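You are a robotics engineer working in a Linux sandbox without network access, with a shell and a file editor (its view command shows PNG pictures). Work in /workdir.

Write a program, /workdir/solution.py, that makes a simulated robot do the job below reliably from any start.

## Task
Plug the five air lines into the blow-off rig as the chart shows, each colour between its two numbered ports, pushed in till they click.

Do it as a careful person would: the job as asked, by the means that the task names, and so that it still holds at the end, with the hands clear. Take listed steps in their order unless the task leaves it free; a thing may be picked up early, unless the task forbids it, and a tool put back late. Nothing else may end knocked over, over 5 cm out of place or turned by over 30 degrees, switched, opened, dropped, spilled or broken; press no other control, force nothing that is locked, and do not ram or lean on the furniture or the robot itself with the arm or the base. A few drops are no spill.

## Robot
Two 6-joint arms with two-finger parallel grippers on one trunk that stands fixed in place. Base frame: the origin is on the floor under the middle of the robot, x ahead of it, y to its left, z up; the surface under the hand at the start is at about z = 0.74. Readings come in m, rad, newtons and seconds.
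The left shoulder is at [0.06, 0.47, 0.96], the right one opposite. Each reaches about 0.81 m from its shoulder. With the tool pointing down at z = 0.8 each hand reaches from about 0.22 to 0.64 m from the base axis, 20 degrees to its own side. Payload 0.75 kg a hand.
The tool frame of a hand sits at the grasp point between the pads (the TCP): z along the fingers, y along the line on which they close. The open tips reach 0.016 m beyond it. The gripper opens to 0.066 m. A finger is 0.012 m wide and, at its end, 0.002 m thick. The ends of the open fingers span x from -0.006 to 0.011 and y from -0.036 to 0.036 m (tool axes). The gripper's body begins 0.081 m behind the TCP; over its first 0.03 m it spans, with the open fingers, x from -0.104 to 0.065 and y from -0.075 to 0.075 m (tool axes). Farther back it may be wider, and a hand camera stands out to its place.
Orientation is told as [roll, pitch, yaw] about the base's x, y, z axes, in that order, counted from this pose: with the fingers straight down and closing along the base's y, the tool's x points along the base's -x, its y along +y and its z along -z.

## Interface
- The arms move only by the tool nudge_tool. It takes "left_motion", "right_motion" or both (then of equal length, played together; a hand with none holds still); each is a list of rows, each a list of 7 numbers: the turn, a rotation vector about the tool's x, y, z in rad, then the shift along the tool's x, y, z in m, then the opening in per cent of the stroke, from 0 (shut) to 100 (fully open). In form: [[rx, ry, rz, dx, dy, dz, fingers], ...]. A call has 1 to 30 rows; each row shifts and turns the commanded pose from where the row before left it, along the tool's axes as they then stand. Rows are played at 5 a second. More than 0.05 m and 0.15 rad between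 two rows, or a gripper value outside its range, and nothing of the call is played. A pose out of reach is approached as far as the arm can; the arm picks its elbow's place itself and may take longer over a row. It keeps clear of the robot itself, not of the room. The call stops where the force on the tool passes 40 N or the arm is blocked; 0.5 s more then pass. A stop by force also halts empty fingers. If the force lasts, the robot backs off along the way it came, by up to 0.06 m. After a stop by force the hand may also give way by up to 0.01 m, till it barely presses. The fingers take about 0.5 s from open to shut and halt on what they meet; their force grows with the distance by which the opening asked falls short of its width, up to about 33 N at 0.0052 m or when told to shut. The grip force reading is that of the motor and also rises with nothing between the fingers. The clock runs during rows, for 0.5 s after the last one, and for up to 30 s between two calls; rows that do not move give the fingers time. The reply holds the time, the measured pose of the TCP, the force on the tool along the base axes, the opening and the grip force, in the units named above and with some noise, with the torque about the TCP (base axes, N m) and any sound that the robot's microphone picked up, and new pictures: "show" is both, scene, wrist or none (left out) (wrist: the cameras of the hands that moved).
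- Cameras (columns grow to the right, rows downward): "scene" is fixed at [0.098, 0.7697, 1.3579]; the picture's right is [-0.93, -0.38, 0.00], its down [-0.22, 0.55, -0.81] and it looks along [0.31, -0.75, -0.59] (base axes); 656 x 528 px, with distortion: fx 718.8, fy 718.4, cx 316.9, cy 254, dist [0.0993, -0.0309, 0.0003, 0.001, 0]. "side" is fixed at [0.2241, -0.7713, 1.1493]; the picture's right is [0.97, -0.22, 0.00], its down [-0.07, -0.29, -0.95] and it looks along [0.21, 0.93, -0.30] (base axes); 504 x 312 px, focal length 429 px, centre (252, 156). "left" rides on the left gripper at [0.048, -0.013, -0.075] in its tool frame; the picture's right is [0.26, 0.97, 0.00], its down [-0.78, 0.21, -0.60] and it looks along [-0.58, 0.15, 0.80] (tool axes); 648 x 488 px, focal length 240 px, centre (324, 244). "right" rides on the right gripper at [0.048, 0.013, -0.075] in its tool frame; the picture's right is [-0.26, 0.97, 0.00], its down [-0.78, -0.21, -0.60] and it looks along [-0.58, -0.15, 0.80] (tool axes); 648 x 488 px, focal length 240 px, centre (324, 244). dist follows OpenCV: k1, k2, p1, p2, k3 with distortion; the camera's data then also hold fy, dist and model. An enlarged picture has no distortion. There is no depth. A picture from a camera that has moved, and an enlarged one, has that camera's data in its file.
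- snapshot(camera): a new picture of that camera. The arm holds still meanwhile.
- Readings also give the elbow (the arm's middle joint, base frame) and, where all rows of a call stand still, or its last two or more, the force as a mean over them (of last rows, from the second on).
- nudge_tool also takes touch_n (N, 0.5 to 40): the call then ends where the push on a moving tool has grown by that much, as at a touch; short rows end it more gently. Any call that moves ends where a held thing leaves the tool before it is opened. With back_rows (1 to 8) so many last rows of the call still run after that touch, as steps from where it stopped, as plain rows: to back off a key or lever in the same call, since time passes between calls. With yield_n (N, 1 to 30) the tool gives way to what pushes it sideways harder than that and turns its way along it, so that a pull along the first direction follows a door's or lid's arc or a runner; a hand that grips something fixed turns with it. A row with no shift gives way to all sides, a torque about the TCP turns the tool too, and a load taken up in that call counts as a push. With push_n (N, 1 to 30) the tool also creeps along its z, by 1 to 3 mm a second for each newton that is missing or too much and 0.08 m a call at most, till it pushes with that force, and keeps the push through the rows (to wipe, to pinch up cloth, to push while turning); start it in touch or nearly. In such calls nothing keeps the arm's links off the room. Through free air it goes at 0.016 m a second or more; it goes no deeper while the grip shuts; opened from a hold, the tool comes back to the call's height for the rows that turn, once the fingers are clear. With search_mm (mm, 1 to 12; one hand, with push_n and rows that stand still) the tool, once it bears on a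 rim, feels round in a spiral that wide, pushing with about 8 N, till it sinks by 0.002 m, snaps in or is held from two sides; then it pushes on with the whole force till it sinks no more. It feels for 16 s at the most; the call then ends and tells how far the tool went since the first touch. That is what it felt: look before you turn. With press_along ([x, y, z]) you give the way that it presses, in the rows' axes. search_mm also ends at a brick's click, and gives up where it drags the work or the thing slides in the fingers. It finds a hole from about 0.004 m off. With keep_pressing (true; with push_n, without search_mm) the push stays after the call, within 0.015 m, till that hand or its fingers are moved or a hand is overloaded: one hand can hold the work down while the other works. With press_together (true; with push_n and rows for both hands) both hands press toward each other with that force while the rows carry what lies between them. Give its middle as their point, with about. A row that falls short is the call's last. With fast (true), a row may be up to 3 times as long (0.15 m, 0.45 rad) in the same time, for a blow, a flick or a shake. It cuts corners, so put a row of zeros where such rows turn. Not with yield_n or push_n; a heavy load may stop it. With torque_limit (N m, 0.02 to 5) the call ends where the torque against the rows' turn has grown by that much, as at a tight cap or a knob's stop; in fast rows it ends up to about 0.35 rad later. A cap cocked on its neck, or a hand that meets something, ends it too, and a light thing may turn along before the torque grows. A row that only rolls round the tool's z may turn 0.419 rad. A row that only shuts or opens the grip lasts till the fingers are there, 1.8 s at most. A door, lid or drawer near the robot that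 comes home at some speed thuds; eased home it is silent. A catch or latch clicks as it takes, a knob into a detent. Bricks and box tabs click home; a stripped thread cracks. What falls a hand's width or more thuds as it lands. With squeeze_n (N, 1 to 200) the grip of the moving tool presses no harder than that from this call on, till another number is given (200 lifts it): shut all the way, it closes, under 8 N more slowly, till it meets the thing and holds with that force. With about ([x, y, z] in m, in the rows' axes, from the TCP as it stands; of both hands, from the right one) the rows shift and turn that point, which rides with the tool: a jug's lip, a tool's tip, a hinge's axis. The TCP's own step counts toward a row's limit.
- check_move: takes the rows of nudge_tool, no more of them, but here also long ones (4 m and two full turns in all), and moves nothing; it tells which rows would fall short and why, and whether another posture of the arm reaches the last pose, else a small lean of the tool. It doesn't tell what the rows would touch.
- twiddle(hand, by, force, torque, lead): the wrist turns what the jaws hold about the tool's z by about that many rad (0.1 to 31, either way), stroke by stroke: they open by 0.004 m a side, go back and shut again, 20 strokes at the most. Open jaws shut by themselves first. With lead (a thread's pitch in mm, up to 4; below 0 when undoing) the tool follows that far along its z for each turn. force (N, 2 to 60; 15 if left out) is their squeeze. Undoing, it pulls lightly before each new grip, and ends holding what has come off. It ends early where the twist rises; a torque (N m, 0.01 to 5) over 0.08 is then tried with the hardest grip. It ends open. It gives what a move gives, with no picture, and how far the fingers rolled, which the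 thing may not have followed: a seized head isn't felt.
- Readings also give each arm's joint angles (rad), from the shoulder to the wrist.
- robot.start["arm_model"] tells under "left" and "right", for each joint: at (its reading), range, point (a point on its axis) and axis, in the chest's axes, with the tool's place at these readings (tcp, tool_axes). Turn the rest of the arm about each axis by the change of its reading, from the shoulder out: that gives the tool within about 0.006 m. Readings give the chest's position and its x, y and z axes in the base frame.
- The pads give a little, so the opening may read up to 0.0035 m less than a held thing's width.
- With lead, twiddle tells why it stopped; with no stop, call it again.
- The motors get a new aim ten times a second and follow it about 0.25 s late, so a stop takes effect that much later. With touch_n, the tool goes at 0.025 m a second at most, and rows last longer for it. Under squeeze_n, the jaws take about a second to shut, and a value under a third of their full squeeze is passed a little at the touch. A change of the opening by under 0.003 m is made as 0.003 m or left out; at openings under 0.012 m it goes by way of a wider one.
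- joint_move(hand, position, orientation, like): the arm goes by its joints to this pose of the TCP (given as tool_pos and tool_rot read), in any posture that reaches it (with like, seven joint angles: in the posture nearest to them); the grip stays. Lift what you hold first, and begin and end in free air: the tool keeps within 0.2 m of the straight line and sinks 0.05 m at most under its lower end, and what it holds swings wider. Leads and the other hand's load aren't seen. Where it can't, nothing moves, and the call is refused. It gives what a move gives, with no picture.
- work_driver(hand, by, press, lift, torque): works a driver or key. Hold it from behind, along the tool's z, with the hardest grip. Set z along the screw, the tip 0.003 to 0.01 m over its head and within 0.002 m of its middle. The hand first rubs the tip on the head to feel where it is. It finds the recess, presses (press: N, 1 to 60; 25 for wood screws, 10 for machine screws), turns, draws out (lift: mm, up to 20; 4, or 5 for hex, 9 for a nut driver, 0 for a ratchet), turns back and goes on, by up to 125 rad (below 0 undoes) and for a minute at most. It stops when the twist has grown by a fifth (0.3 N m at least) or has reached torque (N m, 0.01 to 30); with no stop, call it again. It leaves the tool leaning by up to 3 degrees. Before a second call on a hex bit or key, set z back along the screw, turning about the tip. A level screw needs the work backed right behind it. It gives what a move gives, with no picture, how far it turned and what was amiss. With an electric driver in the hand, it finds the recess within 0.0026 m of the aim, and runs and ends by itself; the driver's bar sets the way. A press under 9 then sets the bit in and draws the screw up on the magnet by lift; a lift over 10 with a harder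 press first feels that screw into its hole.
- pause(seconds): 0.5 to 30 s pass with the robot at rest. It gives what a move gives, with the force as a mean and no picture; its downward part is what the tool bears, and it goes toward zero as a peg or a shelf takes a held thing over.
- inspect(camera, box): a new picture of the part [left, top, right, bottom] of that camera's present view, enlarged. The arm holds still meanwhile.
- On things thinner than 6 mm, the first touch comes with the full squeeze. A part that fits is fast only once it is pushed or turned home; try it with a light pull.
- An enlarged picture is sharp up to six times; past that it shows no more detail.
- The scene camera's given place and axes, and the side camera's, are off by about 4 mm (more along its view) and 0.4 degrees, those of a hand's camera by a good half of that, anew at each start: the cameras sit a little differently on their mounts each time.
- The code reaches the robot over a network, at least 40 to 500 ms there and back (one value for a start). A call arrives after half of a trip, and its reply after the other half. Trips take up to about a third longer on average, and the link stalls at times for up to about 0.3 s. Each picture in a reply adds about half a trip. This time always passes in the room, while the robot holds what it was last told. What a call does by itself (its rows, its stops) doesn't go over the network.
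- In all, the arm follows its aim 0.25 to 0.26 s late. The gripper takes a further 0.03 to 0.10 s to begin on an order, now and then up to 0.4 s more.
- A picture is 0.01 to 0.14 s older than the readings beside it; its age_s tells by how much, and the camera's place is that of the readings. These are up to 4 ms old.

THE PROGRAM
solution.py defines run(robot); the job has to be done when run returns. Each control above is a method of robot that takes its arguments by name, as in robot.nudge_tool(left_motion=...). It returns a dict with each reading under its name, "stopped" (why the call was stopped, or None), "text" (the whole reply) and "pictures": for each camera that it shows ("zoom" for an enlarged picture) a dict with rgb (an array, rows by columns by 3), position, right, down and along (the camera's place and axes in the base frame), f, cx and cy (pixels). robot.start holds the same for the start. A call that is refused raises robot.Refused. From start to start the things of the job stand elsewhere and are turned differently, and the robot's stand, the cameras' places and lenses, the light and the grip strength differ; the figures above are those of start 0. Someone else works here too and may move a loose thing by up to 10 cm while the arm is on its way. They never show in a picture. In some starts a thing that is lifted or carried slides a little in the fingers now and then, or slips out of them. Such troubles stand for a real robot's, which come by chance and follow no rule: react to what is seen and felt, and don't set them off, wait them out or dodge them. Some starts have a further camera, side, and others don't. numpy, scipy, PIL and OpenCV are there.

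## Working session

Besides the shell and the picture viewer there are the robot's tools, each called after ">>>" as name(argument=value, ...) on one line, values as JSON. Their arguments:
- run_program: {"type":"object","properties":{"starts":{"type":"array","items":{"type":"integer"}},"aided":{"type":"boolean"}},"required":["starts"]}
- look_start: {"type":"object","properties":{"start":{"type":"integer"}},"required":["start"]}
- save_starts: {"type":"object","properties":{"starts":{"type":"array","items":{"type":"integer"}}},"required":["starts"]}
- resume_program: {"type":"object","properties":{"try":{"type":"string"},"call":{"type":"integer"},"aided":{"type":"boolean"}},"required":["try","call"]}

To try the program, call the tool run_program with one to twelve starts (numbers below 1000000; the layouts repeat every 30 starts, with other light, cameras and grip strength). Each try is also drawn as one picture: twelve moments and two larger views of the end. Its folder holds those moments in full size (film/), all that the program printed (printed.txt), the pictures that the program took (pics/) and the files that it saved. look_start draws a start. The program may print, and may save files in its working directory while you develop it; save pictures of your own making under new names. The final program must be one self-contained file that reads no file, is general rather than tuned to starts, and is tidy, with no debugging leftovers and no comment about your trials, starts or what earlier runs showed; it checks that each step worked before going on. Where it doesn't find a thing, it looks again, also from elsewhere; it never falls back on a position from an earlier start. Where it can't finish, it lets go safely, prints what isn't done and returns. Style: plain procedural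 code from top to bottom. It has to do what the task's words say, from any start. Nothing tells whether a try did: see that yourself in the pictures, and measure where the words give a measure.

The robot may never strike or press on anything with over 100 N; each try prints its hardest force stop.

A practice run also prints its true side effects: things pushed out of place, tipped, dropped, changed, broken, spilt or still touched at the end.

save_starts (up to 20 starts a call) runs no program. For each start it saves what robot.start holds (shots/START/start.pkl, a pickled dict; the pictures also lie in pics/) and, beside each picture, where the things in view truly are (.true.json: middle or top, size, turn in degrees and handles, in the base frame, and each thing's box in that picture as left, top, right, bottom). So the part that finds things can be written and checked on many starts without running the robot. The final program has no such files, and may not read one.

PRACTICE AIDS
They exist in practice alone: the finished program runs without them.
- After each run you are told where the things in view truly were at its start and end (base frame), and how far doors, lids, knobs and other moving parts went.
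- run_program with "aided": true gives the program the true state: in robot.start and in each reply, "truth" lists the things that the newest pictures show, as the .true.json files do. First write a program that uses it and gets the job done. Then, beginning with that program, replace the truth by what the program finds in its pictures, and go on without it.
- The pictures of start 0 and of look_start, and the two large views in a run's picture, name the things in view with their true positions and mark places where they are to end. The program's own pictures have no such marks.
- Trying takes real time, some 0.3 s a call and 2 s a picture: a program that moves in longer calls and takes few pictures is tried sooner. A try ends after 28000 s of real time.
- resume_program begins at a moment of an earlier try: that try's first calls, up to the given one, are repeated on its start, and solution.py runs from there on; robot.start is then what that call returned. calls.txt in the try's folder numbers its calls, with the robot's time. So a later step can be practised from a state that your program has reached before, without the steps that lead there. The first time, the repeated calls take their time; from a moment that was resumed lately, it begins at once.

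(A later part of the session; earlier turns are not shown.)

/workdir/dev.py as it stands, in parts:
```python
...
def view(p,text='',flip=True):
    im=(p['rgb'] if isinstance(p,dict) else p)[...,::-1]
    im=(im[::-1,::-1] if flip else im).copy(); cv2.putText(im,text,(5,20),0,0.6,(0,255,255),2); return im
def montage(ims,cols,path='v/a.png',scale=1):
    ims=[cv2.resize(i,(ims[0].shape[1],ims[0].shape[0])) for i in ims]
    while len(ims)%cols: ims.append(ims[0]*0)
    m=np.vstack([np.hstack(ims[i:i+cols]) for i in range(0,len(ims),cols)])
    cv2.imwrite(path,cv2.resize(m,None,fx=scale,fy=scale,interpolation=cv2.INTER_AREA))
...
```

>>> resume_program(try="041_start187", call=463, aided=true)

```text
start 187: the program ran to its end; ended at 970 s after 55 calls; force stops 0; side effects: none; picture: runs/043_start187/film.png
truly, at the start (base frame, m): green air line middle [0.368, 0.278, 0.743]; green air plug middle [0.485, 0.239, 0.747], turned 60.0 degrees; green air plug middle [0.462, 0.197, 0.747], turned 60.0 degrees; blue air line middle [0.379, 0.045, 0.743]; blue air plug middle [0.46, 0.139, 0.747], turned 127.0 degrees; blue air plug middle [0.491, 0.098, 0.747], turned 127.0 degrees; yellow air line middle [0.365, 0.08, 0.744]; yellow air plug middle [0.481, 0.043, 0.747], turned 63.0 degrees; yellow air plug middle [0.46, 0.001, 0.747], turned 59.0 degrees; red air line middle [0.326, -0.091, 0.743]; red air plug middle [0.449, -0.077, 0.747], turned 85.0 degrees; red air plug middle [0.445, -0.125, 0.747], turned 85.0 degrees; black air line middle [0.314, -0.226, 0.743]; black air plug middle [0.423, -0.169, 0.747], turned 106.0 degrees; black air plug middle [0.436, -0.216, 0.747], turned 106.0 degrees; bored steel block middle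 [0.342, -0.385, 0.758], turned -87.0 degrees
truly, at the end (base frame, m): green air line middle [0.422, 0.144, 0.76]; green air plug middle [0.531, 0.24, 0.78], turned 90.0 degrees; green air plug middle [0.531, 0.04, 0.78], turned 90.0 degrees; blue air line middle [0.432, 0.184, 0.761]; blue air plug middle [0.531, 0.28, 0.78], turned 91.0 degrees; blue air plug middle [0.531, 0.18, 0.78], turned 90.0 degrees; yellow air line middle [0.436, 0.017, 0.761]; yellow air plug middle [0.531, 0.1, 0.78], turned 90.0 degrees; yellow air plug middle [0.532, -0.12, 0.78], turned 90.0 degrees; red air line middle [0.422, 0.04, 0.76]; red air plug middle [0.531, 0.14, 0.78], turned 90.0 degrees; red air plug middle [0.531, -0.062, 0.78], turned 90.0 degrees; black air line middle [0.389, -0.063, 0.752]; black air plug middle [0.531, 0.0, 0.78], turned 92.0 degrees; black air plug middle [0.439, -0.215, 0.747], turned 39.0 degrees; air line chart middle [0.743, -0.007, 0.873], turned -90.0 degrees
```

```bash
cd /workdir; d=$(ls -d runs/*_start187 | tail -1); grep "peek\|feed\|  in \|start\|push" $d/say.txt | cut -c1-110
```

```text
   start [-2.9, 0.2, 0.4] [-0.5, -0.1] [-15.0, -15.9, 4.1] [0.19, -0.24, 0.04] [1.4, 4.7, 3.6, 5.1, -6.9, -4.4
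   in [0.5, -0.0, -0.9] [-0.5, -0.1] [-15.01, -15.97, 3.0] [0.19, -0.26, 0.06] [0.7, 4.5, -0.4, 7.6, -2.3, -6.
   in [3.3, 0.2, -0.5] [-0.4, -0.2] [-15.65, -16.4, 2.91] [0.22, -0.22, 0.1] [0.2, 4.9, -1.3, 5.2, -2.8, -5.7]
   feed [4.3, -0.1, -1.0] [-0.4, -0.3] [-17.21, -15.95, 2.69] [0.21, -0.06, 0.06] [-7.7, -0.4, 1.4, -0.2, -8.5
   feed [5.8, -0.1, -1.1] [-0.4, -0.4] [-20.37, -16.58, 1.32] [0.34, -0.01, 0.07] [-13.5, -7.6, 4.6, -9.0, -13
   feed [6.1, -0.1, -1.0] [-0.2, -0.4] [-20.66, -13.64, -0.09] [0.12, -0.07, 0.17] [-21.3, -11.6, 0.2, -12.5, 
   feed [7.3, -0.5, -0.4] [-0.1, -0.1] [-15.81, -6.19, -1.33] [-0.19, 0.43, 0.06] [-28.5, -14.3, -5.6, -11.1, 
   feed [8.5, -0.8, 0.5] [-0.4, -0.2] [-19.8, -8.07, -1.56] [0.13, 0.02, 0.13] [-33.6, -15.5, -7.5, -16.1, -14
 peek held [([0.524, 0.0, 0.782], 89.0), ([0.439, -0.215, 0.747], 41.0)]
 peek eased [([0.524, 0.0, 0.782], 89.0), ([0.439, -0.215, 0.747], 41.0)]
 peek open [([0.524, -0.001, 0.779], 93.0), ([0.439, -0.215, 0.747], 40.0)]
 peek away [([0.523, -0.001, 0.779], 94.0), ([0.439, -0.215, 0.747], 40.0)]
   push3 [7.7, 0.7, 0.9] [0.2, 0.2] [-19.42, -13.95, 3.24] [0.19, -0.15, -0.1] [-8.3, 3.9, 6.1, 0.4, -18.0, -1
   push3 [8.2, 0.8, 1.1] [0.1, 0.3] [-11.02, -3.81, 4.9] [-0.18, 0.46, 0.13] [-21.0, 6.5, 3.0, -2.2, -17.0, -4
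   push3 [9.4, -0.0, -0.0] [0.1, 0.4] [-12.44, -0.89, 5.8] [-0.26, 0.4, 0.26] [-31.5, 7.8, -0.7, -10.8, -15.0,
   push3 [9.5, -0.6, -0.6] [0.3, 0.5] [-27.59, -10.41, 5.77] [0.26, -0.05, 0.01] [-41.4, 7.6, -6.2, -9.5, -18.
   push3 [9.8, -0.3, -0.8] [0.4, 0.5] [-33.94, -14.15, 5.56] [0.21, -0.11, 0.03] [-49.9, 4.2, -9.1, -8.6, -23.
   push3 [15.0, -2.6, 1.4] [-0.1, 0.5] [-27.72, -7.98, 4.82] [-0.27, 0.47, 0.35] [-51.2, -0.1, -6.1, -12.9, -2
 peek held [([0.531, 0.0, 0.78], 91.0), ([0.439, -0.215, 0.747], 40.0)]
 peek eased [([0.532, 0.0, 0.78], 90.0), ([0.439, -0.215, 0.747], 40.0)]
 peek open [([0.531, 0.0, 0.78], 90.0), ([0.439, -0.215, 0.747], 40.0)]
 peek away [([0.531, 0.0, 0.78], 92.0), ([0.439, -0.215, 0.747], 39.0)]
```

```bash
cd /workdir; python3 final.py; cp solution.py final_c.py; rm -rf src_bak8; cp -r src src_bak8; python3 -m pyflakes solution.py 2>/dev/null | head; grep -n "trace\|say(\|show(\|open(" solution.py | head; wc -l solution.py; awk 'length>120' solution.py | wc -l
```

```text
unused top {'run'}
unused imports set()
1586 lines, longest 116
1585 solution.py
0
```

>>> run_program(starts=[214,217,239,221,223,226,229,230,232,234,210,212])

```text
start 214: the program ran to its end; ended at 998 s after 620 calls; force stops 0; side effects: none; picture: runs/044_start214/film.png
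truly, at the start (base frame, m): green air line middle [0.355, 0.328, 0.743]; green air plug middle [0.475, 0.297, 0.747], turned 64.0 degrees; green air plug middle [0.454, 0.254, 0.747], turned 64.0 degrees; blue air line middle [0.384, 0.223, 0.743]; blue air plug middle [0.499, 0.178, 0.747], turned 58.0 degrees; blue air plug middle [0.474, 0.138, 0.747], turned 58.0 degrees; yellow air line middle [0.354, 0.056, 0.743]; yellow air plug middle [0.475, 0.037, 0.747], turned 70.0 degrees; yellow air plug middle [0.459, -0.008, 0.747], turned 70.0 degrees; red air line middle [0.317, -0.091, 0.743]; red air plug middle [0.44, -0.088, 0.747], turned 80.0 degrees; red air plug middle [0.432, -0.135, 0.747], turned 80.0 degrees; black air line middle [0.278, -0.258, 0.743]; black air plug middle [0.378, -0.186, 0.747], turned 114.0 degrees; black air plug middle [0.398, -0.229, 0.747], turned 114.0 degrees; bored steel block middle [0.342, -0.385, 0.758], turned -87.0 degrees
truly, at the end (base frame, m): green air line middle [0.422, 0.144, 0.761]; green air plug middle [0.531, 0.24, 0.78], turned 90.0 degrees; green air plug middle [0.531, 0.04, 0.78], turned 89.0 degrees; blue air line middle [0.431, 0.184, 0.761]; blue air plug middle [0.531, 0.28, 0.78], turned 90.0 degrees; blue air plug middle [0.531, 0.18, 0.78], turned 90.0 degrees; yellow air line middle [0.436, 0.018, 0.761]; yellow air plug middle [0.531, 0.1, 0.78], turned 89.0 degrees; yellow air plug middle [0.532, -0.12, 0.78], turned 90.0 degrees; red air line middle [0.422, 0.04, 0.762]; red air plug middle [0.531, 0.14, 0.78], turned 90.0 degrees; red air plug middle [0.532, -0.062, 0.78], turned 90.0 degrees; black air line middle [0.434, -0.13, 0.762]; black air plug middle [0.531, 0.0, 0.78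], turned 91.0 degrees; black air plug middle [0.532, -0.264, 0.78], turned 90.0 degrees; bored steel block middle [0.342, -0.385, 0.758], turned -87.0 degrees
All ten plugs are home.

start 217: the program ran to its end; ended at 971 s after 607 calls; force stops 0; side effects: none; picture: runs/044_start217/film.png
truly, at the start (base frame, m): green air line middle [0.369, 0.278, 0.743]; green air plug middle [0.485, 0.239, 0.747], turned 60.0 degrees; green air plug middle [0.462, 0.197, 0.747], turned 60.0 degrees; blue air line middle [0.379, 0.045, 0.743]; blue air plug middle [0.46, 0.138, 0.747], turned 127.0 degrees; blue air plug middle [0.491, 0.097, 0.747], turned 127.0 degrees; yellow air line middle [0.365, 0.08, 0.744]; yellow air plug middle [0.481, 0.042, 0.747], turned 63.0 degrees; yellow air plug middle [0.46, 0.001, 0.747], turned 59.0 degrees; red air line middle [0.326, -0.091, 0.743]; red air plug middle [0.449, -0.078, 0.747], turned 85.0 degrees; red air plug middle [0.445, -0.125, 0.747], turned 85.0 degrees; black air line middle [0.313, -0.226, 0.743]; black air plug middle [0.423, -0.17, 0.747], turned 106.0 degrees; black air plug middle [0.436, -0.216, 0.747], turned 106.0 degrees; bored steel block middle [0.342, -0.385, 0.758], turned -87.0 degrees
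truly, at the end (base frame, m): green air line middle [0.428, 0.153, 0.758]; green air plug middle [0.531, 0.24, 0.78], turned 90.0 degrees; green air plug middle [0.531, 0.04, 0.78], turned 89.0 degrees; blue air line middle [0.432, 0.184, 0.759]; blue air plug middle [0.531, 0.28, 0.78], turned 91.0 degrees; blue air plug middle [0.531, 0.18, 0.78], turned 90.0 degrees; yellow air line middle [0.438, 0.02, 0.761]; yellow air plug middle [0.531, 0.1, 0.78], turned 90.0 degrees; yellow air plug middle [0.531, -0.12, 0.78], turned 90.0 degrees; red air line middle [0.422, 0.04, 0.76]; red air plug middle [0.531, 0.14, 0.78], turned 90.0 degrees; red air plug middle [0.531, -0.062, 0.78], turned 90.0 degrees; black air line middle [0.434, -0.13, 0.762]; black air plug middle [0.531, 0.0, 0.78], turned 92.0 degrees; black air plug middle [0.532, -0.264, 0.78], turned 90.0 degrees; bored steel block middle [0.342, -0.385, 0.758], turned -87.0 degrees
All ten plugs are home.

start 239: the program ran to its end; ended at 1021 s after 621 calls; force stops 5, the hardest at 40 N; side effects: none; picture: runs/044_start239/film.png
truly, at the start (base frame, m): green air line middle [0.331, 0.218, 0.743]; green air plug middle [0.451, 0.246, 0.747], turned 92.0 degrees; green air plug middle [0.452, 0.198, 0.747], turned 92.0 degrees; blue air line middle [0.383, 0.106, 0.743]; blue air plug middle [0.505, 0.124, 0.747], turned 88.0 degrees; blue air plug middle [0.503, 0.076, 0.747], turned 88.0 degrees; yellow air line middle [0.371, 0.014, 0.743]; yellow air plug middle [0.494, 0.024, 0.747], turned 83.0 degrees; yellow air plug middle [0.488, -0.024, 0.747], turned 83.0 degrees; red air line middle [0.299, -0.094, 0.743]; red air plug middle [0.418, -0.06,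 0.747], turned 95.0 degrees; red air plug middle [0.422, -0.108, 0.747], turned 95.0 degrees; black air line middle [0.366, -0.207, 0.743]; black air plug middle [0.483, -0.169, 0.747], turned 97.0 degrees; black air plug middle [0.489, -0.216, 0.747], turned 97.0 degrees; bored steel block middle [0.342, -0.385, 0.758], turned -87.0 degrees
truly, at the end (base frame, m): green air line middle [0.424, 0.148, 0.761]; green air plug middle [0.531, 0.24, 0.78], turned 90.0 degrees; green air plug middle [0.531, 0.04, 0.78], turned 89.0 degrees; blue air line middle [0.445, 0.18, 0.768]; blue air plug middle [0.531, 0.28, 0.78], turned 91.0 degrees; blue air plug middle [0.531, 0.18, 0.78], turned 90.0 degrees; yellow air line middle [0.425, -0.008, 0.76]; yellow air plug middle [0.531, 0.1, 0.78], turned 90.0 degrees; yellow air plug middle [0.531, -0.12, 0.78], turned 90.0 degrees; red air line middle [0.422, 0.036, 0.759]; red air plug middle [0.531, 0.14, 0.78], turned 90.0 degrees; red air plug middle [0.531, -0.062, 0.78], turned 90.0 degrees; black air line middle [0.434, -0.13, 0.761]; black air plug middle [0.532, 0.0, 0.78], turned 90.0 degrees; black air plug middle [0.532, -0.264, 0.78], turned 90.0 degrees; bored steel block middle [0.342, -0.385, 0.758], turned -87.0 degrees
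All ten plugs are home.

start 221: the program ran to its end; ended at 1160 s after 646 calls; force stops 1, the hardest at 40 N; side effects: none; picture: runs/044_start221/film.png
truly, at the start (base frame, m): green air line middle [0.379, 0.18, 0.743]; green air plug middle [0.48, 0.239, 0.747], turned 119.0 degrees; green air plug middle [0.504, 0.197, 0.747], turned 119.0 degrees; blue air line middle [0.319, 0.11, 0.744]; blue air plug middle [0.435, 0.153, 0.747], turned 100.0 degrees; blue air plug middle [0.442, 0.105, 0.747], turned 98.0 degrees; yellow air line middle [0.4, 0.057, 0.752]; yellow air plug middle [0.515, 0.017, 0.747], turned 62.0 degrees; yellow air plug middle [0.491, -0.025, 0.747], turned 51.0 degrees; red air line middle [0.393, -0.145, 0.743]; red air plug middle [0.502, -0.088, 0.747], turned 108.0 degrees; red air plug middle [0.515, -0.134, 0.747], turned 105.0 degrees; black air line middle [0.299, -0.225, 0.743]; black air plug middle [0.422, -0.197, 0.747], turned 95.0 degrees; black air plug middle [0.418, -0.232, 0.747], turned 94.0 degrees; bored steel block middle [0.342, -0.385, 0.758], turned -87.0 degrees
truly, at the end (base frame, m): green air line middle [0.454, 0.107, 0.763]; green air plug middle [0.531, 0.24, 0.78], turned 92.0 degrees; green air plug middle [0.531, 0.04, 0.78], turned 89.0 degrees; blue air line middle [0.444, 0.177, 0.761]; blue air plug middle [0.531, 0.28, 0.78], turned 90.0 degrees; blue air plug middle [0.531, 0.18, 0.78], turned 91.0 degrees; yellow air line middle [0.479, 0.046, 0.772]; yellow air plug middle [0.531, 0.1, 0.78], turned 89.0 degrees; yellow air plug middle [0.531, -0.119, 0.78], turned 89.0 degrees; red air line middle [0.422, 0.039, 0.762]; red air plug middle [0.531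, 0.14, 0.78], turned 90.0 degrees; red air plug middle [0.532, -0.062, 0.78], turned 90.0 degrees; black air line middle [0.434, -0.13, 0.761]; black air plug middle [0.531, 0.0, 0.78], turned 90.0 degrees; black air plug middle [0.532, -0.264, 0.78], turned 90.0 degrees; bored steel block middle [0.342, -0.385, 0.758], turned -87.0 degrees
All ten plugs are home.

start 223: the program ran to its end; ended at 1171 s after 707 calls; force stops 2, the hardest at 40 N; side effects: none; picture: runs/044_start223/film.png
truly, at the start (base frame, m): green air line middle [0.365, 0.233, 0.743]; green air plug middle [0.488, 0.24, 0.747], turned 82.0 degrees; green air plug middle [0.481, 0.192, 0.747], turned 82.0 degrees; blue air line middle [0.381, 0.103, 0.743]; blue air plug middle [0.499, 0.139, 0.747], turned 96.0 degrees; blue air plug middle [0.504, 0.091, 0.747], turned 96.0 degrees; yellow air line middle [0.365, 0.008, 0.743]; yellow air plug middle [0.488, -0.002, 0.747], turned 74.0 degrees; yellow air plug middle [0.474, -0.048, 0.747], turned 74.0 degrees; red air line middle [0.307, -0.182, 0.743]; red air plug middle [0.42, -0.133, 0.747], turned 102.0 degrees; red air plug middle [0.43, -0.18, 0.747], turned 102.0 degrees; black air line middle [0.389, -0.221, 0.743]; black air plug middle [0.511, -0.188, 0.747], turned 86.0 degrees; black air plug middle [0.508, -0.236, 0.747], turned 86.0 degrees; bored steel block middle [0.342, -0.435, 0.758], turned -87.0 degrees
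truly, at the end (base frame, m): green air line middle [0.456, 0.102, 0.768]; green air plug middle [0.531, 0.19, 0.78], turned 90.0 degrees; green air plug middle [0.531, -0.01, 0.78], turned 91.0 degrees; blue air line middle [0.419, 0.157, 0.761]; blue air plug middle [0.531, 0.23, 0.78], turned 90.0 degrees; blue air plug middle [0.531, 0.13, 0.78], turned 90.0 degrees; yellow air line middle [0.427, -0.053, 0.762]; yellow air plug middle [0.531, 0.05, 0.78], turned 90.0 degrees; yellow air plug middle [0.531, -0.17, 0.78], turned 90.0 degrees; red air line middle [0.422, -0.023, 0.764]; red air plug middle [0.531, 0.09, 0.78], turned 90.0 degrees; red air plug middle [0.531, -0.112, 0.78], turned 90.0 degrees; black air line middle [0.435, -0.184, 0.761]; black air plug middle [0.531, -0.05, 0.78], turned 91.0 degrees; black air plug middle [0.531, -0.314, 0.78], turned 90.0 degrees; bored steel block middle [0.342, -0.435, 0.758], turned -87.0 degrees
Trying again: the plug did not go into its port
All ten plugs are home.

start 226: the program ran to its end; ended at 1058 s after 583 calls; force stops 0; side effects: none; picture: runs/044_start226/film.png
truly, at the start (base frame, m): green air line middle [0.398, 0.242, 0.743]; green air plug middle [0.5, 0.312, 0.747], turned 113.0 degrees; green air plug middle [0.519, 0.268, 0.747], turned 113.0 degrees; blue air line middle [0.28, 0.111, 0.743]; blue air plug middle [0.403, 0.111, 0.747], turned 79.0 degrees; blue air plug middle [0.394, 0.064, 0.747], turned 79.0 degrees; yellow air line middle [0.32, -0.008, 0.743]; yellow air plug middle [0.44, 0.016, 0.747], turned 90.0 degrees; yellow air plug middle [0.44, -0.032, 0.747], turned 90.0 degrees; red air line middle [0.343, -0.128, 0.743]; red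 air plug middle [0.463, -0.098, 0.747], turned 93.0 degrees; red air plug middle [0.466, -0.146, 0.747], turned 93.0 degrees; black air line middle [0.382, -0.242, 0.743]; black air plug middle [0.505, -0.235, 0.747], turned 82.0 degrees; black air plug middle [0.499, -0.282, 0.747], turned 82.0 degrees; bored steel block middle [0.342, -0.385, 0.758], turned -87.0 degrees
truly, at the end (base frame, m): green air line middle [0.428, 0.161, 0.762]; green air plug middle [0.531, 0.24, 0.78], turned 90.0 degrees; green air plug middle [0.531, 0.04, 0.78], turned 89.0 degrees; blue air line middle [0.415, 0.218, 0.761]; blue air plug middle [0.531, 0.28, 0.78], turned 90.0 degrees; blue air plug middle [0.531, 0.18, 0.78], turned 90.0 degrees; yellow air line middle [0.429, 0.001, 0.762]; yellow air plug middle [0.531, 0.1, 0.78], turned 90.0 degrees; yellow air plug middle [0.531, -0.12, 0.78], turned 90.0 degrees; red air line middle [0.422, 0.033, 0.76]; red air plug middle [0.531, 0.14, 0.78], turned 90.0 degrees; red air plug middle [0.531, -0.062, 0.78], turned 90.0 degrees; black air line middle [0.434, -0.13, 0.761]; black air plug middle [0.531, 0.0, 0.78], turned 91.0 degrees; black air plug middle [0.531, -0.264, 0.78], turned 90.0 degrees; bored steel block middle [0.342, -0.385, 0.758], turned -87.0 degrees
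All ten plugs are home.

start 229: the program ran to its end; ended at 940 s after 575 calls; force stops 1, the hardest at 40 N; side effects: none; picture: runs/044_start229/film.png
truly, at the start (base frame, m): green air line middle [0.355, 0.444, 0.743]; green air plug middle [0.464, 0.387, 0.747], turned 51.0 degrees; green air plug middle [0.434, 0.35, 0.747], turned 51.0 degrees; blue air line middle [0.364, 0.25, 0.743]; blue air plug middle [0.486, 0.237, 0.747], turned 73.0 degrees; blue air plug middle [0.472, 0.191, 0.747], turned 73.0 degrees; yellow air line middle [0.344, 0.158, 0.743]; yellow air plug middle [0.464, 0.128, 0.747], turned 65.0 degrees; yellow air plug middle [0.443, 0.085, 0.747], turned 65.0 degrees; red air line middle [0.321, 0.003, 0.743]; red air plug middle [0.443, 0.016, 0.747], turned 85.0 degrees; red air plug middle [0.439, -0.032, 0.747], turned 85.0 degrees; black air line middle [0.279, -0.081, 0.743]; black air plug middle [0.402, -0.077, 0.747], turned 81.0 degrees; black air plug middle [0.394, -0.124, 0.747], turned 81.0 degrees; bored steel block middle [0.342, -0.285, 0.758], turned -87.0 degrees
truly, at the end (base frame, m): green air line middle [0.425, 0.257, 0.762]; green air plug middle [0.531, 0.34, 0.78], turned 90.0 degrees; green air plug middle [0.531, 0.14, 0.78], turned 89.0 degrees; blue air line middle [0.417, 0.314, 0.761]; blue air plug middle [0.531, 0.38, 0.78], turned 91.0 degrees; blue air plug middle [0.531, 0.28, 0.78], turned 90.0 degrees; yellow air line middle [0.429, 0.101, 0.761]; yellow air plug middle [0.531, 0.2, 0.78], turned 90.0 degrees; yellow air plug middle [0.531, -0.02, 0.78], turned 89.0 degrees; red air line middle [0.422, 0.133, 0.76]; red air plug middle [0.531, 0.24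, 0.78], turned 90.0 degrees; red air plug middle [0.531, 0.038, 0.78], turned 90.0 degrees; black air line middle [0.434, -0.031, 0.762]; black air plug middle [0.531, 0.1, 0.78], turned 90.0 degrees; black air plug middle [0.531, -0.164, 0.78], turned 90.0 degrees; bored steel block middle [0.432, -0.295, 0.758], turned -174.0 degrees
All ten plugs are home.

start 230: the program ran to its end; ended at 951 s after 605 calls; force stops 2, the hardest at 40 N; side effects: none; picture: runs/044_start230/film.png
truly, at the start (base frame, m): green air line middle [0.307, 0.206, 0.743]; green air plug middle [0.428, 0.229, 0.747], turned 90.0 degrees; green air plug middle [0.428, 0.181, 0.747], turned 90.0 degrees; blue air line middle [0.339, 0.063, 0.743]; blue air plug middle [0.438, 0.135, 0.747], turned 115.0 degrees; blue air plug middle [0.459, 0.091, 0.747], turned 115.0 degrees; yellow air line middle [0.364, -0.017, 0.743]; yellow air plug middle [0.48, 0.016, 0.747], turned 96.0 degrees; yellow air plug middle [0.487, -0.029, 0.747], turned 88.0 degrees; red air line middle [0.366, -0.067, 0.752]; red air plug middle [0.483, -0.105, 0.747], turned 65.0 degrees; red air plug middle [0.459, -0.146, 0.747], turned 62.0 degrees; black air line middle [0.386, -0.205, 0.743]; black air plug middle [0.509, -0.197, 0.747], turned 83.0 degrees; black air plug middle [0.503, -0.244, 0.747], turned 83.0 degrees; bored steel block middle [0.342, -0.385, 0.758], turned -87.0 degrees
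truly, at the end (base frame, m): green air line middle [0.425, 0.157, 0.763]; green air plug middle [0.531, 0.24, 0.78], turned 90.0 degrees; green air plug middle [0.531, 0.04, 0.78], turned 89.0 degrees; blue air line middle [0.417, 0.213, 0.761]; blue air plug middle [0.531, 0.28, 0.78], turned 90.0 degrees; blue air plug middle [0.531, 0.18, 0.78], turned 90.0 degrees; yellow air line middle [0.429, 0.001, 0.762]; yellow air plug middle [0.531, 0.1, 0.78], turned 90.0 degrees; yellow air plug middle [0.532, -0.12, 0.78], turned 90.0 degrees; red air line middle [0.422, 0.033, 0.76]; red air plug middle [0.531, 0.14, 0.78], turned 90.0 degrees; red air plug middle [0.531, -0.062, 0.78], turned 91.0 degrees; black air line middle [0.434, -0.13, 0.762]; black air plug middle [0.532, 0.0, 0.78], turned 90.0 degrees; black air plug middle [0.532, -0.264, 0.78], turned 90.0 degrees; bored steel block middle [0.342, -0.385, 0.758], turned -87.0 degrees
All ten plugs are home.

start 232: the program ran to its end; ended at 1018 s after 596 calls; force stops 2, the hardest at 40 N; side effects: none; picture: runs/044_start232/film.png
truly, at the start (base frame, m): green air line middle [0.355, 0.333, 0.743]; green air plug middle [0.478, 0.339, 0.747], turned 81.0 degrees; green air plug middle [0.471, 0.292, 0.747], turned 81.0 degrees; blue air line middle [0.347, 0.221, 0.743]; blue air plug middle [0.461, 0.174, 0.747], turned 56.0 degrees; blue air plug middle [0.434, 0.134, 0.747], turned 56.0 degrees; yellow air line middle [0.342, 0.04, 0.743]; yellow air plug middle [0.459, 0.078, 0.747], turned 96.0 degrees; yellow air plug middle [0.464, 0.03, 0.747], turned 96.0 degrees; red air line middle [0.334, -0.027, 0.743]; red air plug middle [0.456, -0.005,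 0.747], turned 89.0 degrees; red air plug middle [0.455, -0.053, 0.747], turned 89.0 degrees; black air line middle [0.348, -0.244, 0.743]; black air plug middle [0.451, -0.176, 0.747], turned 112.0 degrees; black air plug middle [0.469, -0.221, 0.747], turned 112.0 degrees; bored steel block middle [0.342, -0.335, 0.758], turned -87.0 degrees
truly, at the end (base frame, m): green air line middle [0.423, 0.2, 0.761]; green air plug middle [0.531, 0.29, 0.78], turned 90.0 degrees; green air plug middle [0.531, 0.09, 0.78], turned 90.0 degrees; blue air line middle [0.431, 0.23, 0.762]; blue air plug middle [0.53, 0.33, 0.779], turned 91.0 degrees; blue air plug middle [0.531, 0.23, 0.78], turned 90.0 degrees; yellow air line middle [0.426, 0.042, 0.758]; yellow air plug middle [0.531, 0.15, 0.78], turned 90.0 degrees; yellow air plug middle [0.532, -0.07, 0.78], turned 90.0 degrees; red air line middle [0.445, 0.051, 0.764]; red air plug middle [0.531, 0.19, 0.78], turned 90.0 degrees; red air plug middle [0.531, -0.012, 0.78], turned 91.0 degrees; black air line middle [0.434, -0.08, 0.762]; black air plug middle [0.531, 0.05, 0.78], turned 91.0 degrees; black air plug middle [0.532, -0.214, 0.78], turned 90.0 degrees; bored steel block middle [0.432, -0.345, 0.758], turned -174.0 degrees
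Trying again: the fingers missed the plug
All ten plugs are home.

start 234: the program ran to its end; ended at 925 s after 595 calls; force stops 3, the hardest at 40 N; side effects: none; picture: runs/044_start234/film.png
truly, at the start (base frame, m): green air line middle [0.281, 0.19, 0.743]; green air plug middle [0.403, 0.207, 0.747], turned 86.0 degrees; green air plug middle [0.4, 0.159, 0.747], turned 86.0 degrees; blue air line middle [0.367, 0.069, 0.743]; blue air plug middle [0.486, 0.098, 0.747], turned 93.0 degrees; blue air plug middle [0.489, 0.05, 0.747], turned 93.0 degrees; yellow air line middle [0.309, -0.056, 0.743]; yellow air plug middle [0.426, -0.018, 0.747], turned 97.0 degrees; yellow air plug middle [0.432, -0.066, 0.747], turned 97.0 degrees; red air line middle [0.323, -0.204, 0.744]; red air plug middle [0.425, -0.132, 0.747], turned 114.0 degrees; red air plug middle [0.443, -0.178, 0.747], turned 115.0 degrees; black air line middle [0.396, -0.239, 0.743]; black air plug middle [0.508, -0.291, 0.747], turned 54.0 degrees; black air plug middle [0.479, -0.33, 0.747], turned 54.0 degrees; bored steel block middle [0.342, -0.435, 0.758], turned -87.0 degrees
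truly, at the end (base frame, m): green air line middle [0.425, 0.105, 0.762]; green air plug middle [0.531, 0.19, 0.78], turned 90.0 degrees; green air plug middle [0.531, -0.01, 0.78], turned 89.0 degrees; blue air line middle [0.417, 0.161, 0.761]; blue air plug middle [0.531, 0.23, 0.78], turned 90.0 degrees; blue air plug middle [0.531, 0.13, 0.78], turned 89.0 degrees; yellow air line middle [0.429, -0.049, 0.762]; yellow air plug middle [0.531, 0.05, 0.78], turned 90.0 degrees; yellow air plug middle [0.531, -0.17, 0.78], turned 90.0 degrees; red air line middle [0.422, -0.017, 0.761]; red air plug middle [0.531, 0.09, 0.78], turned 90.0 degrees; red air plug middle [0.531, -0.112, 0.78], turned 90.0 degrees; black air line middle [0.434, -0.179, 0.763]; black air plug middle [0.531, -0.05, 0.78], turned 90.0 degrees; black air plug middle [0.531, -0.314, 0.78], turned 89.0 degrees; bored steel block middle [0.342, -0.435, 0.758], turned -87.0 degrees
All ten plugs are home.

start 210: the program ran to its end; ended at 1121 s after 590 calls; force stops 0; side effects: none; picture: runs/044_start210/film.png
truly, at the start (base frame, m): green air line middle [0.302, 0.312, 0.743]; green air plug middle [0.425, 0.311, 0.747], turned 78.0 degrees; green air plug middle [0.415, 0.264, 0.747], turned 78.0 degrees; blue air line middle [0.321, 0.208, 0.743]; blue air plug middle [0.444, 0.201, 0.747], turned 76.0 degrees; blue air plug middle [0.432, 0.155, 0.747], turned 76.0 degrees; yellow air line middle [0.342, 0.015, 0.743]; yellow air plug middle [0.428, 0.103, 0.747], turned 129.0 degrees; yellow air plug middle [0.453, 0.063, 0.747], turned 125.0 degrees; red air line middle [0.348, -0.113, 0.743]; red air plug middle [0.429, -0.02, 0.747], turned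 124.0 degrees; red air plug middle [0.459, -0.059, 0.747], turned 127.0 degrees; black air line middle [0.305, -0.088, 0.745]; black air plug middle [0.422, -0.127, 0.747], turned 61.0 degrees; black air plug middle [0.398, -0.169, 0.747], turned 59.0 degrees; bored steel block middle [0.342, -0.335, 0.758], turned -87.0 degrees
truly, at the end (base frame, m): green air line middle [0.447, 0.225, 0.767]; green air plug middle [0.531, 0.29, 0.78], turned 90.0 degrees; green air plug middle [0.53, 0.09, 0.78], turned 90.0 degrees; blue air line middle [0.414, 0.271, 0.761]; blue air plug middle [0.531, 0.33, 0.78], turned 91.0 degrees; blue air plug middle [0.531, 0.23, 0.78], turned 90.0 degrees; yellow air line middle [0.427, 0.049, 0.761]; yellow air plug middle [0.531, 0.15, 0.78], turned 90.0 degrees; yellow air plug middle [0.531, -0.07, 0.78], turned 90.0 degrees; red air line middle [0.423, 0.077, 0.759]; red air plug middle [0.531, 0.19, 0.78], turned 90.0 degrees; red air plug middle [0.531, -0.012, 0.78], turned 91.0 degrees; black air line middle [0.434, -0.08, 0.762]; black air plug middle [0.531, 0.05, 0.78], turned 90.0 degrees; black air plug middle [0.531, -0.214, 0.78], turned 90.0 degrees; bored steel block middle [0.342, -0.335, 0.758], turned -87.0 degrees
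Trying again: the plug sits badly in the hand
All ten plugs are home.

start 212: the program ran to its end; ended at 1307 s after 636 calls; force stops 2, the hardest at 40 N; side effects: none; picture: runs/044_start212/film.png
truly, at the start (base frame, m): green air line middle [0.38, 0.376, 0.743]; green air plug middle [0.491, 0.324, 0.747], turned 53.0 degrees; green air plug middle [0.463, 0.285, 0.747], turned 53.0 degrees; blue air line middle [0.355, 0.171, 0.743]; blue air plug middle [0.467, 0.222, 0.747], turned 103.0 degrees; blue air plug middle [0.478, 0.175, 0.747], turned 103.0 degrees; yellow air line middle [0.384, -0.017, 0.745]; yellow air plug middle [0.465, 0.072, 0.747], turned 129.0 degrees; yellow air plug middle [0.496, 0.035, 0.747], turned 129.0 degrees; red air line middle [0.275, 0.032, 0.743]; red air plug middle [0.396, 0.058, 0.747], turned 91.0 degrees; red air plug middle [0.397, 0.01, 0.747], turned 91.0 degrees; black air line middle [0.383, -0.165, 0.743]; black air plug middle [0.504, -0.138, 0.747], turned 92.0 degrees; black air plug middle [0.505, -0.186, 0.747], turned 92.0 degrees; bored steel block middle [0.342, -0.335, 0.758], turned -87.0 degrees
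truly, at the end (base frame, m): green air line middle [0.425, 0.207, 0.762]; green air plug middle [0.531, 0.29, 0.78], turned 90.0 degrees; green air plug middle [0.531, 0.09, 0.78], turned 89.0 degrees; blue air line middle [0.416, 0.264, 0.761]; blue air plug middle [0.531, 0.33, 0.78], turned 91.0 degrees; blue air plug middle [0.531, 0.23, 0.78], turned 90.0 degrees; yellow air line middle [0.424, 0.042, 0.762]; yellow air plug middle [0.531, 0.15, 0.78], turned 90.0 degrees; yellow air plug middle [0.531, -0.07, 0.78], turned 90.0 degrees; red air line middle [0.422, 0.092, 0.76]; red air plug middle [0.531, 0.19, 0.78], turned 90.0 degrees; red air plug middle [0.531, -0.011, 0.78], turned 88.0 degrees; black air line middle [0.434, -0.081, 0.761]; black air plug middle [0.531, 0.05, 0.78], turned 91.0 degrees; black air plug middle [0.532, -0.214, 0.78], turned 90.0 degrees; bored steel block middle [0.342, -0.335, 0.758], turned -87.0 degrees
Trying again: the plug sits badly in the hand
All ten plugs are home.
```

```bash
cd /workdir; cat > t84.py <<'E'
from dev import view,montage,cv2
import glob,sys
ims=[]
for run,idx in (('044_start239',(-9,-8)),('044_start221',(-6,-5)),('044_start232',(-10,-9)),('044_start210',(-5,-4))):
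    Z=sorted(glob.glob(f'runs/{run}/pics/*_zoom.png'),key=lambda n:int(n.split('/')[-1].split('_')[0]))
    ims+=[view(cv2.imread(Z[i])[...,::-1],run[4:]) for i in idx]
montage(ims,4,scale=0.72)
E
python3 t84.py
```

```text
(no output)
```

View /workdir/v/a.png

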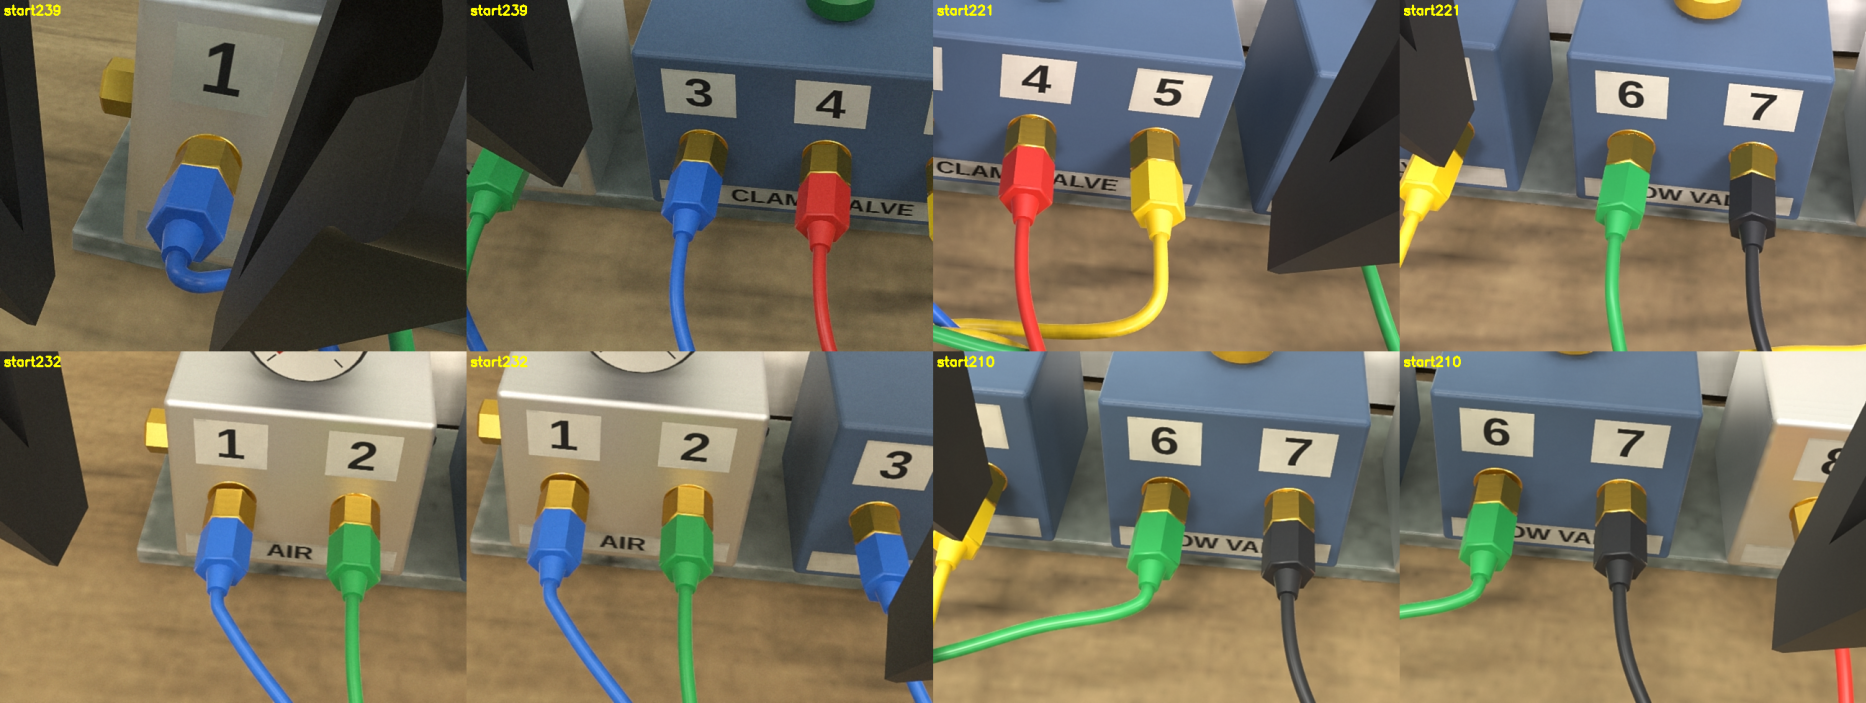

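View /workdir/runs/044_start221/film.png

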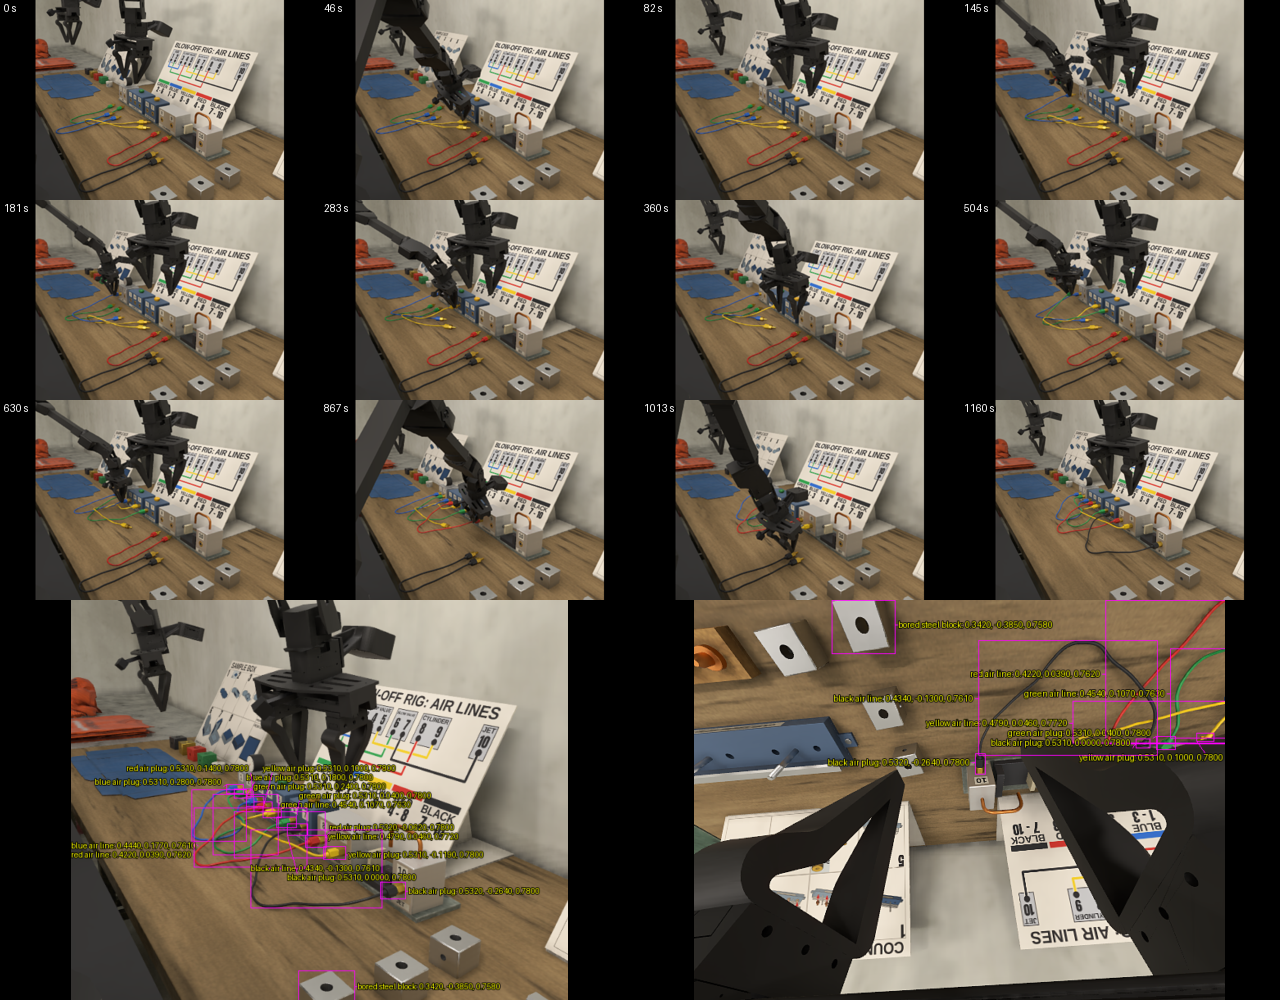

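```bash
cd /workdir && cmp solution.py final_c.py && echo same && python3 -m py_compile solution.py && wc -l solution.py && grep -nE "open\(|pickle|np\.load|imread|imwrite|truth|trace\(|say\(|\.save\(" solution.py; echo "--- comments that mention trials?"; grep -niE "#.*(start [0-9]|run [0-9]|try [0-9]|earlier run|debug|trial)" solution.py; echo "--- head"; sed -n 1,90p solution.py; ls
```

```text
same
1585 solution.py
--- comments that mention trials?
--- head
"""Plug the five air lines into the blow-off rig.

All places are in the rig's frame: the origin is on the line through the ports, x runs into the
ports, y to the left and z up. The arms' readings are off by millimetres and degrees, so each
hand camera keeps measuring where it truly is against the rig's face.
"""
import functools
import itertools

import cv2
import numpy as np
from scipy.spatial import cKDTree
from scipy.spatial.transform import Rotation

# The chart: which two ports each colour joins.
CHART = {"green": (2, 6), "blue": (1, 3), "yellow": (5, 9), "red": (4, 8), "black": (7, 10)}
COLOUR = {port: colour for colour, ports in CHART.items() for port in ports}
MATE = {port: sum(CHART[colour]) - port for port, colour in COLOUR.items()}

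# The rig's face (m).
PORT_Y = dict(enumerate((0.272, 0.232, 0.172, 0.132, 0.092,
                         0.032, -0.008, -0.070, -0.128, -0.272), 1))
NAME_PLATES = ((1, 2, 0.0365), (3, 5, 0.0561), (6, 7, 0.0361), (8, 9, 0.047), (10, 10, 0.0181))
BENCH = -0.0393
BENCH_IN_BASE = 0.74

# The cells of the map of the bench before the rig (m).
MAP_CELL = 0.002
MAP_X, MAP_Y = np.arange(-0.3, 0.04, MAP_CELL), np.arange(-0.46, 0.46, MAP_CELL)

# A plug, along its axis from the joint between the coloured and the brass hexagon (m).
PLUG_TIP, PLUG_FRONT, PLUG_BACK, PLUG_BOOT = 0.0258, 0.0116, -0.0155, -0.0225
PLUG_CORNER, PLUG_FLAT, NIPPLE = 0.00808, 0.007, 0.0029
# How deep the tip is when it meets the port's catch and once it has clicked, and where along a
# plug the fingers' heel goes (m).
CATCH_DEPTH, HOME_DEPTH, GRIP_AT = 0.008, 0.014, -0.0065
# The leans of the fingers with which a plug goes into a port, and how far askew they may take it
# (degrees).
TILTS, SKEWS = (15, 20, 25, 30), (0, -11, 11, -22, 22)
# The ways to push a plug home, one after the other: the lean of the fingers (degrees) and the steps
# by which the force grows (N).
PUSHES = ((14, (3,) * 10), (14, (4, 4, 3, 11, 6)), (22, (3,) * 10), (20, (4, 4, 18)))

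# The hand: the rear and front corners of a fingertip in the tool's frame (m), and the openings
# that just take a plug and just take its boot (per cent).
FINGER_HEEL, FINGER_TOE = np.array([0.008, 0.0, 0.016]), np.array([-0.003, 0.0, 0.016])
AJAR, ASTRIDE = 33, 14
JOINTS = [0, 1, 3, 4, 5, 6]
EASY_JOINTS = np.array([0.7, 0.6, 1.4, 0.0, 1.0, 0.7])
# How far a joint's aim leads it while it turns up or down (rad).
LEAD_UP = np.array([0.003, 0.007, 0.009, 0.004, 0.001, 0.004])
LEAD_DOWN = np.array([-0.003, -0.026, -0.005, -0.004, -0.005, -0.004])
# The joints' stiffness (N m per rad).
STIFFNESS = np.array([150.0, 215.0, 470.0, 56.0, 130.0, 30.0])
# How large an arm's errors may be: the shift of its base, the five terms of each joint (see
# joint_terms), and the shift and turn of the camera's seat.
ERROR_SPREAD = np.r_[0.008, 0.012, 0.008, 0.02, 0.015, 0.015, 0.035, 0.03, 0.035, [0.012] * 6,
                     [0.003] * 12, [0.001] * 3, [0.003] * 3, [0.0025] * 3, [0.005] * 3]
FINGERS_DOWN = np.diag([-1.0, 1.0, -1.0])
X, Y, Z = np.eye(3)


class Trouble(Exception):
    """A step did not work."""


# ---------------------------------------------------------------- poses

def pose(position=(0, 0, 0), turn=np.eye(3)):
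    matrix = np.eye(4)
    matrix[:3, :3], matrix[:3, 3] = turn, position
    return matrix


def euler(axes, angles):
    return Rotation.from_euler(axes, angles, degrees=True).as_matrix()


def inverse(a):
    return pose(-a[:3, :3].T @ a[:3, 3], a[:3, :3].T)


def placed(a, points):
    return np.asarray(points) @ a[:3, :3].T + a[:3, 3]


def shifted(a, shift):
    return pose(a[:3, 3] + shift, a[:3, :3])


__pycache__
base.py
build.sh
cal.pkl
det.pkl
dev.py
ed.py
exp1.py
exp2.py
exp3.py
exp4.py
exp5.py
exp6.py
exp7.py
exp_common.py
expush.py
false.pkl
final.py
final_a.py
final_b.py
final_c.py
fing2.pkl
fingers.pkl
fixed.pkl
flip.py
gap.pkl
held.pkl
layouts.pkl
lib.py
mont.py
p1.py
p10.py
p11.py
p12.py
p13.py
p14.py
p15.py
p16.py
p17.py
p18.py
p19.py
p2.py
p20.py
p3.py
p4.py
p5.py
p6.py
p7.py
p8.py
p9.py
par.pkl
pics
plug.py
pushes.py
res.sh
resume.txt
resume_tail.py
resume_tail0.py
resume_tail2.py
resume_tail3.py
rig.py
runs
shots
solution.py
src
src_bak1
src_bak2
src_bak3
src_bak4
src_bak5
src_bak6
src_bak7
src_bak8
start0
summ.py
t1.py
t10.py
t11.py
t12.py
t13.py
t14.py
t15.py
t16.py
t17.py
t18.py
t19.py
t2.py
t20.py
t21.py
t22.py
t23.py
t24.py
t25.py
t26.py
t27.py
t28.py
t29.py
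t3.py
t30.py
t31.py
t32.py
t33.py
t34.py
t35.py
t36.py
t37.py
t4.py
t40.py
t41.py
t42.py
t43.py
t44.py
t45.py
t46.py
t47.py
t48.py
t49.py
t5.py
t50.py
t51.py
t52.py
t53.py
t54.py
t55.py
t56.py
t57.py
t58.py
t59.py
t6.py
t60.py
t61.py
t62.py
t63.py
t64.py
t65.py
t66.py
t67.py
t68.py
t69.py
t7.py
t70.py
t71.py
t72.py
t73.py
t74.py
t75.py
t76.py
t77.py
t78.py
t79.py
t8.py
t80.py
t81.py
t82.py
t83.py
t84.py
t9.py
v
views.pkl
```

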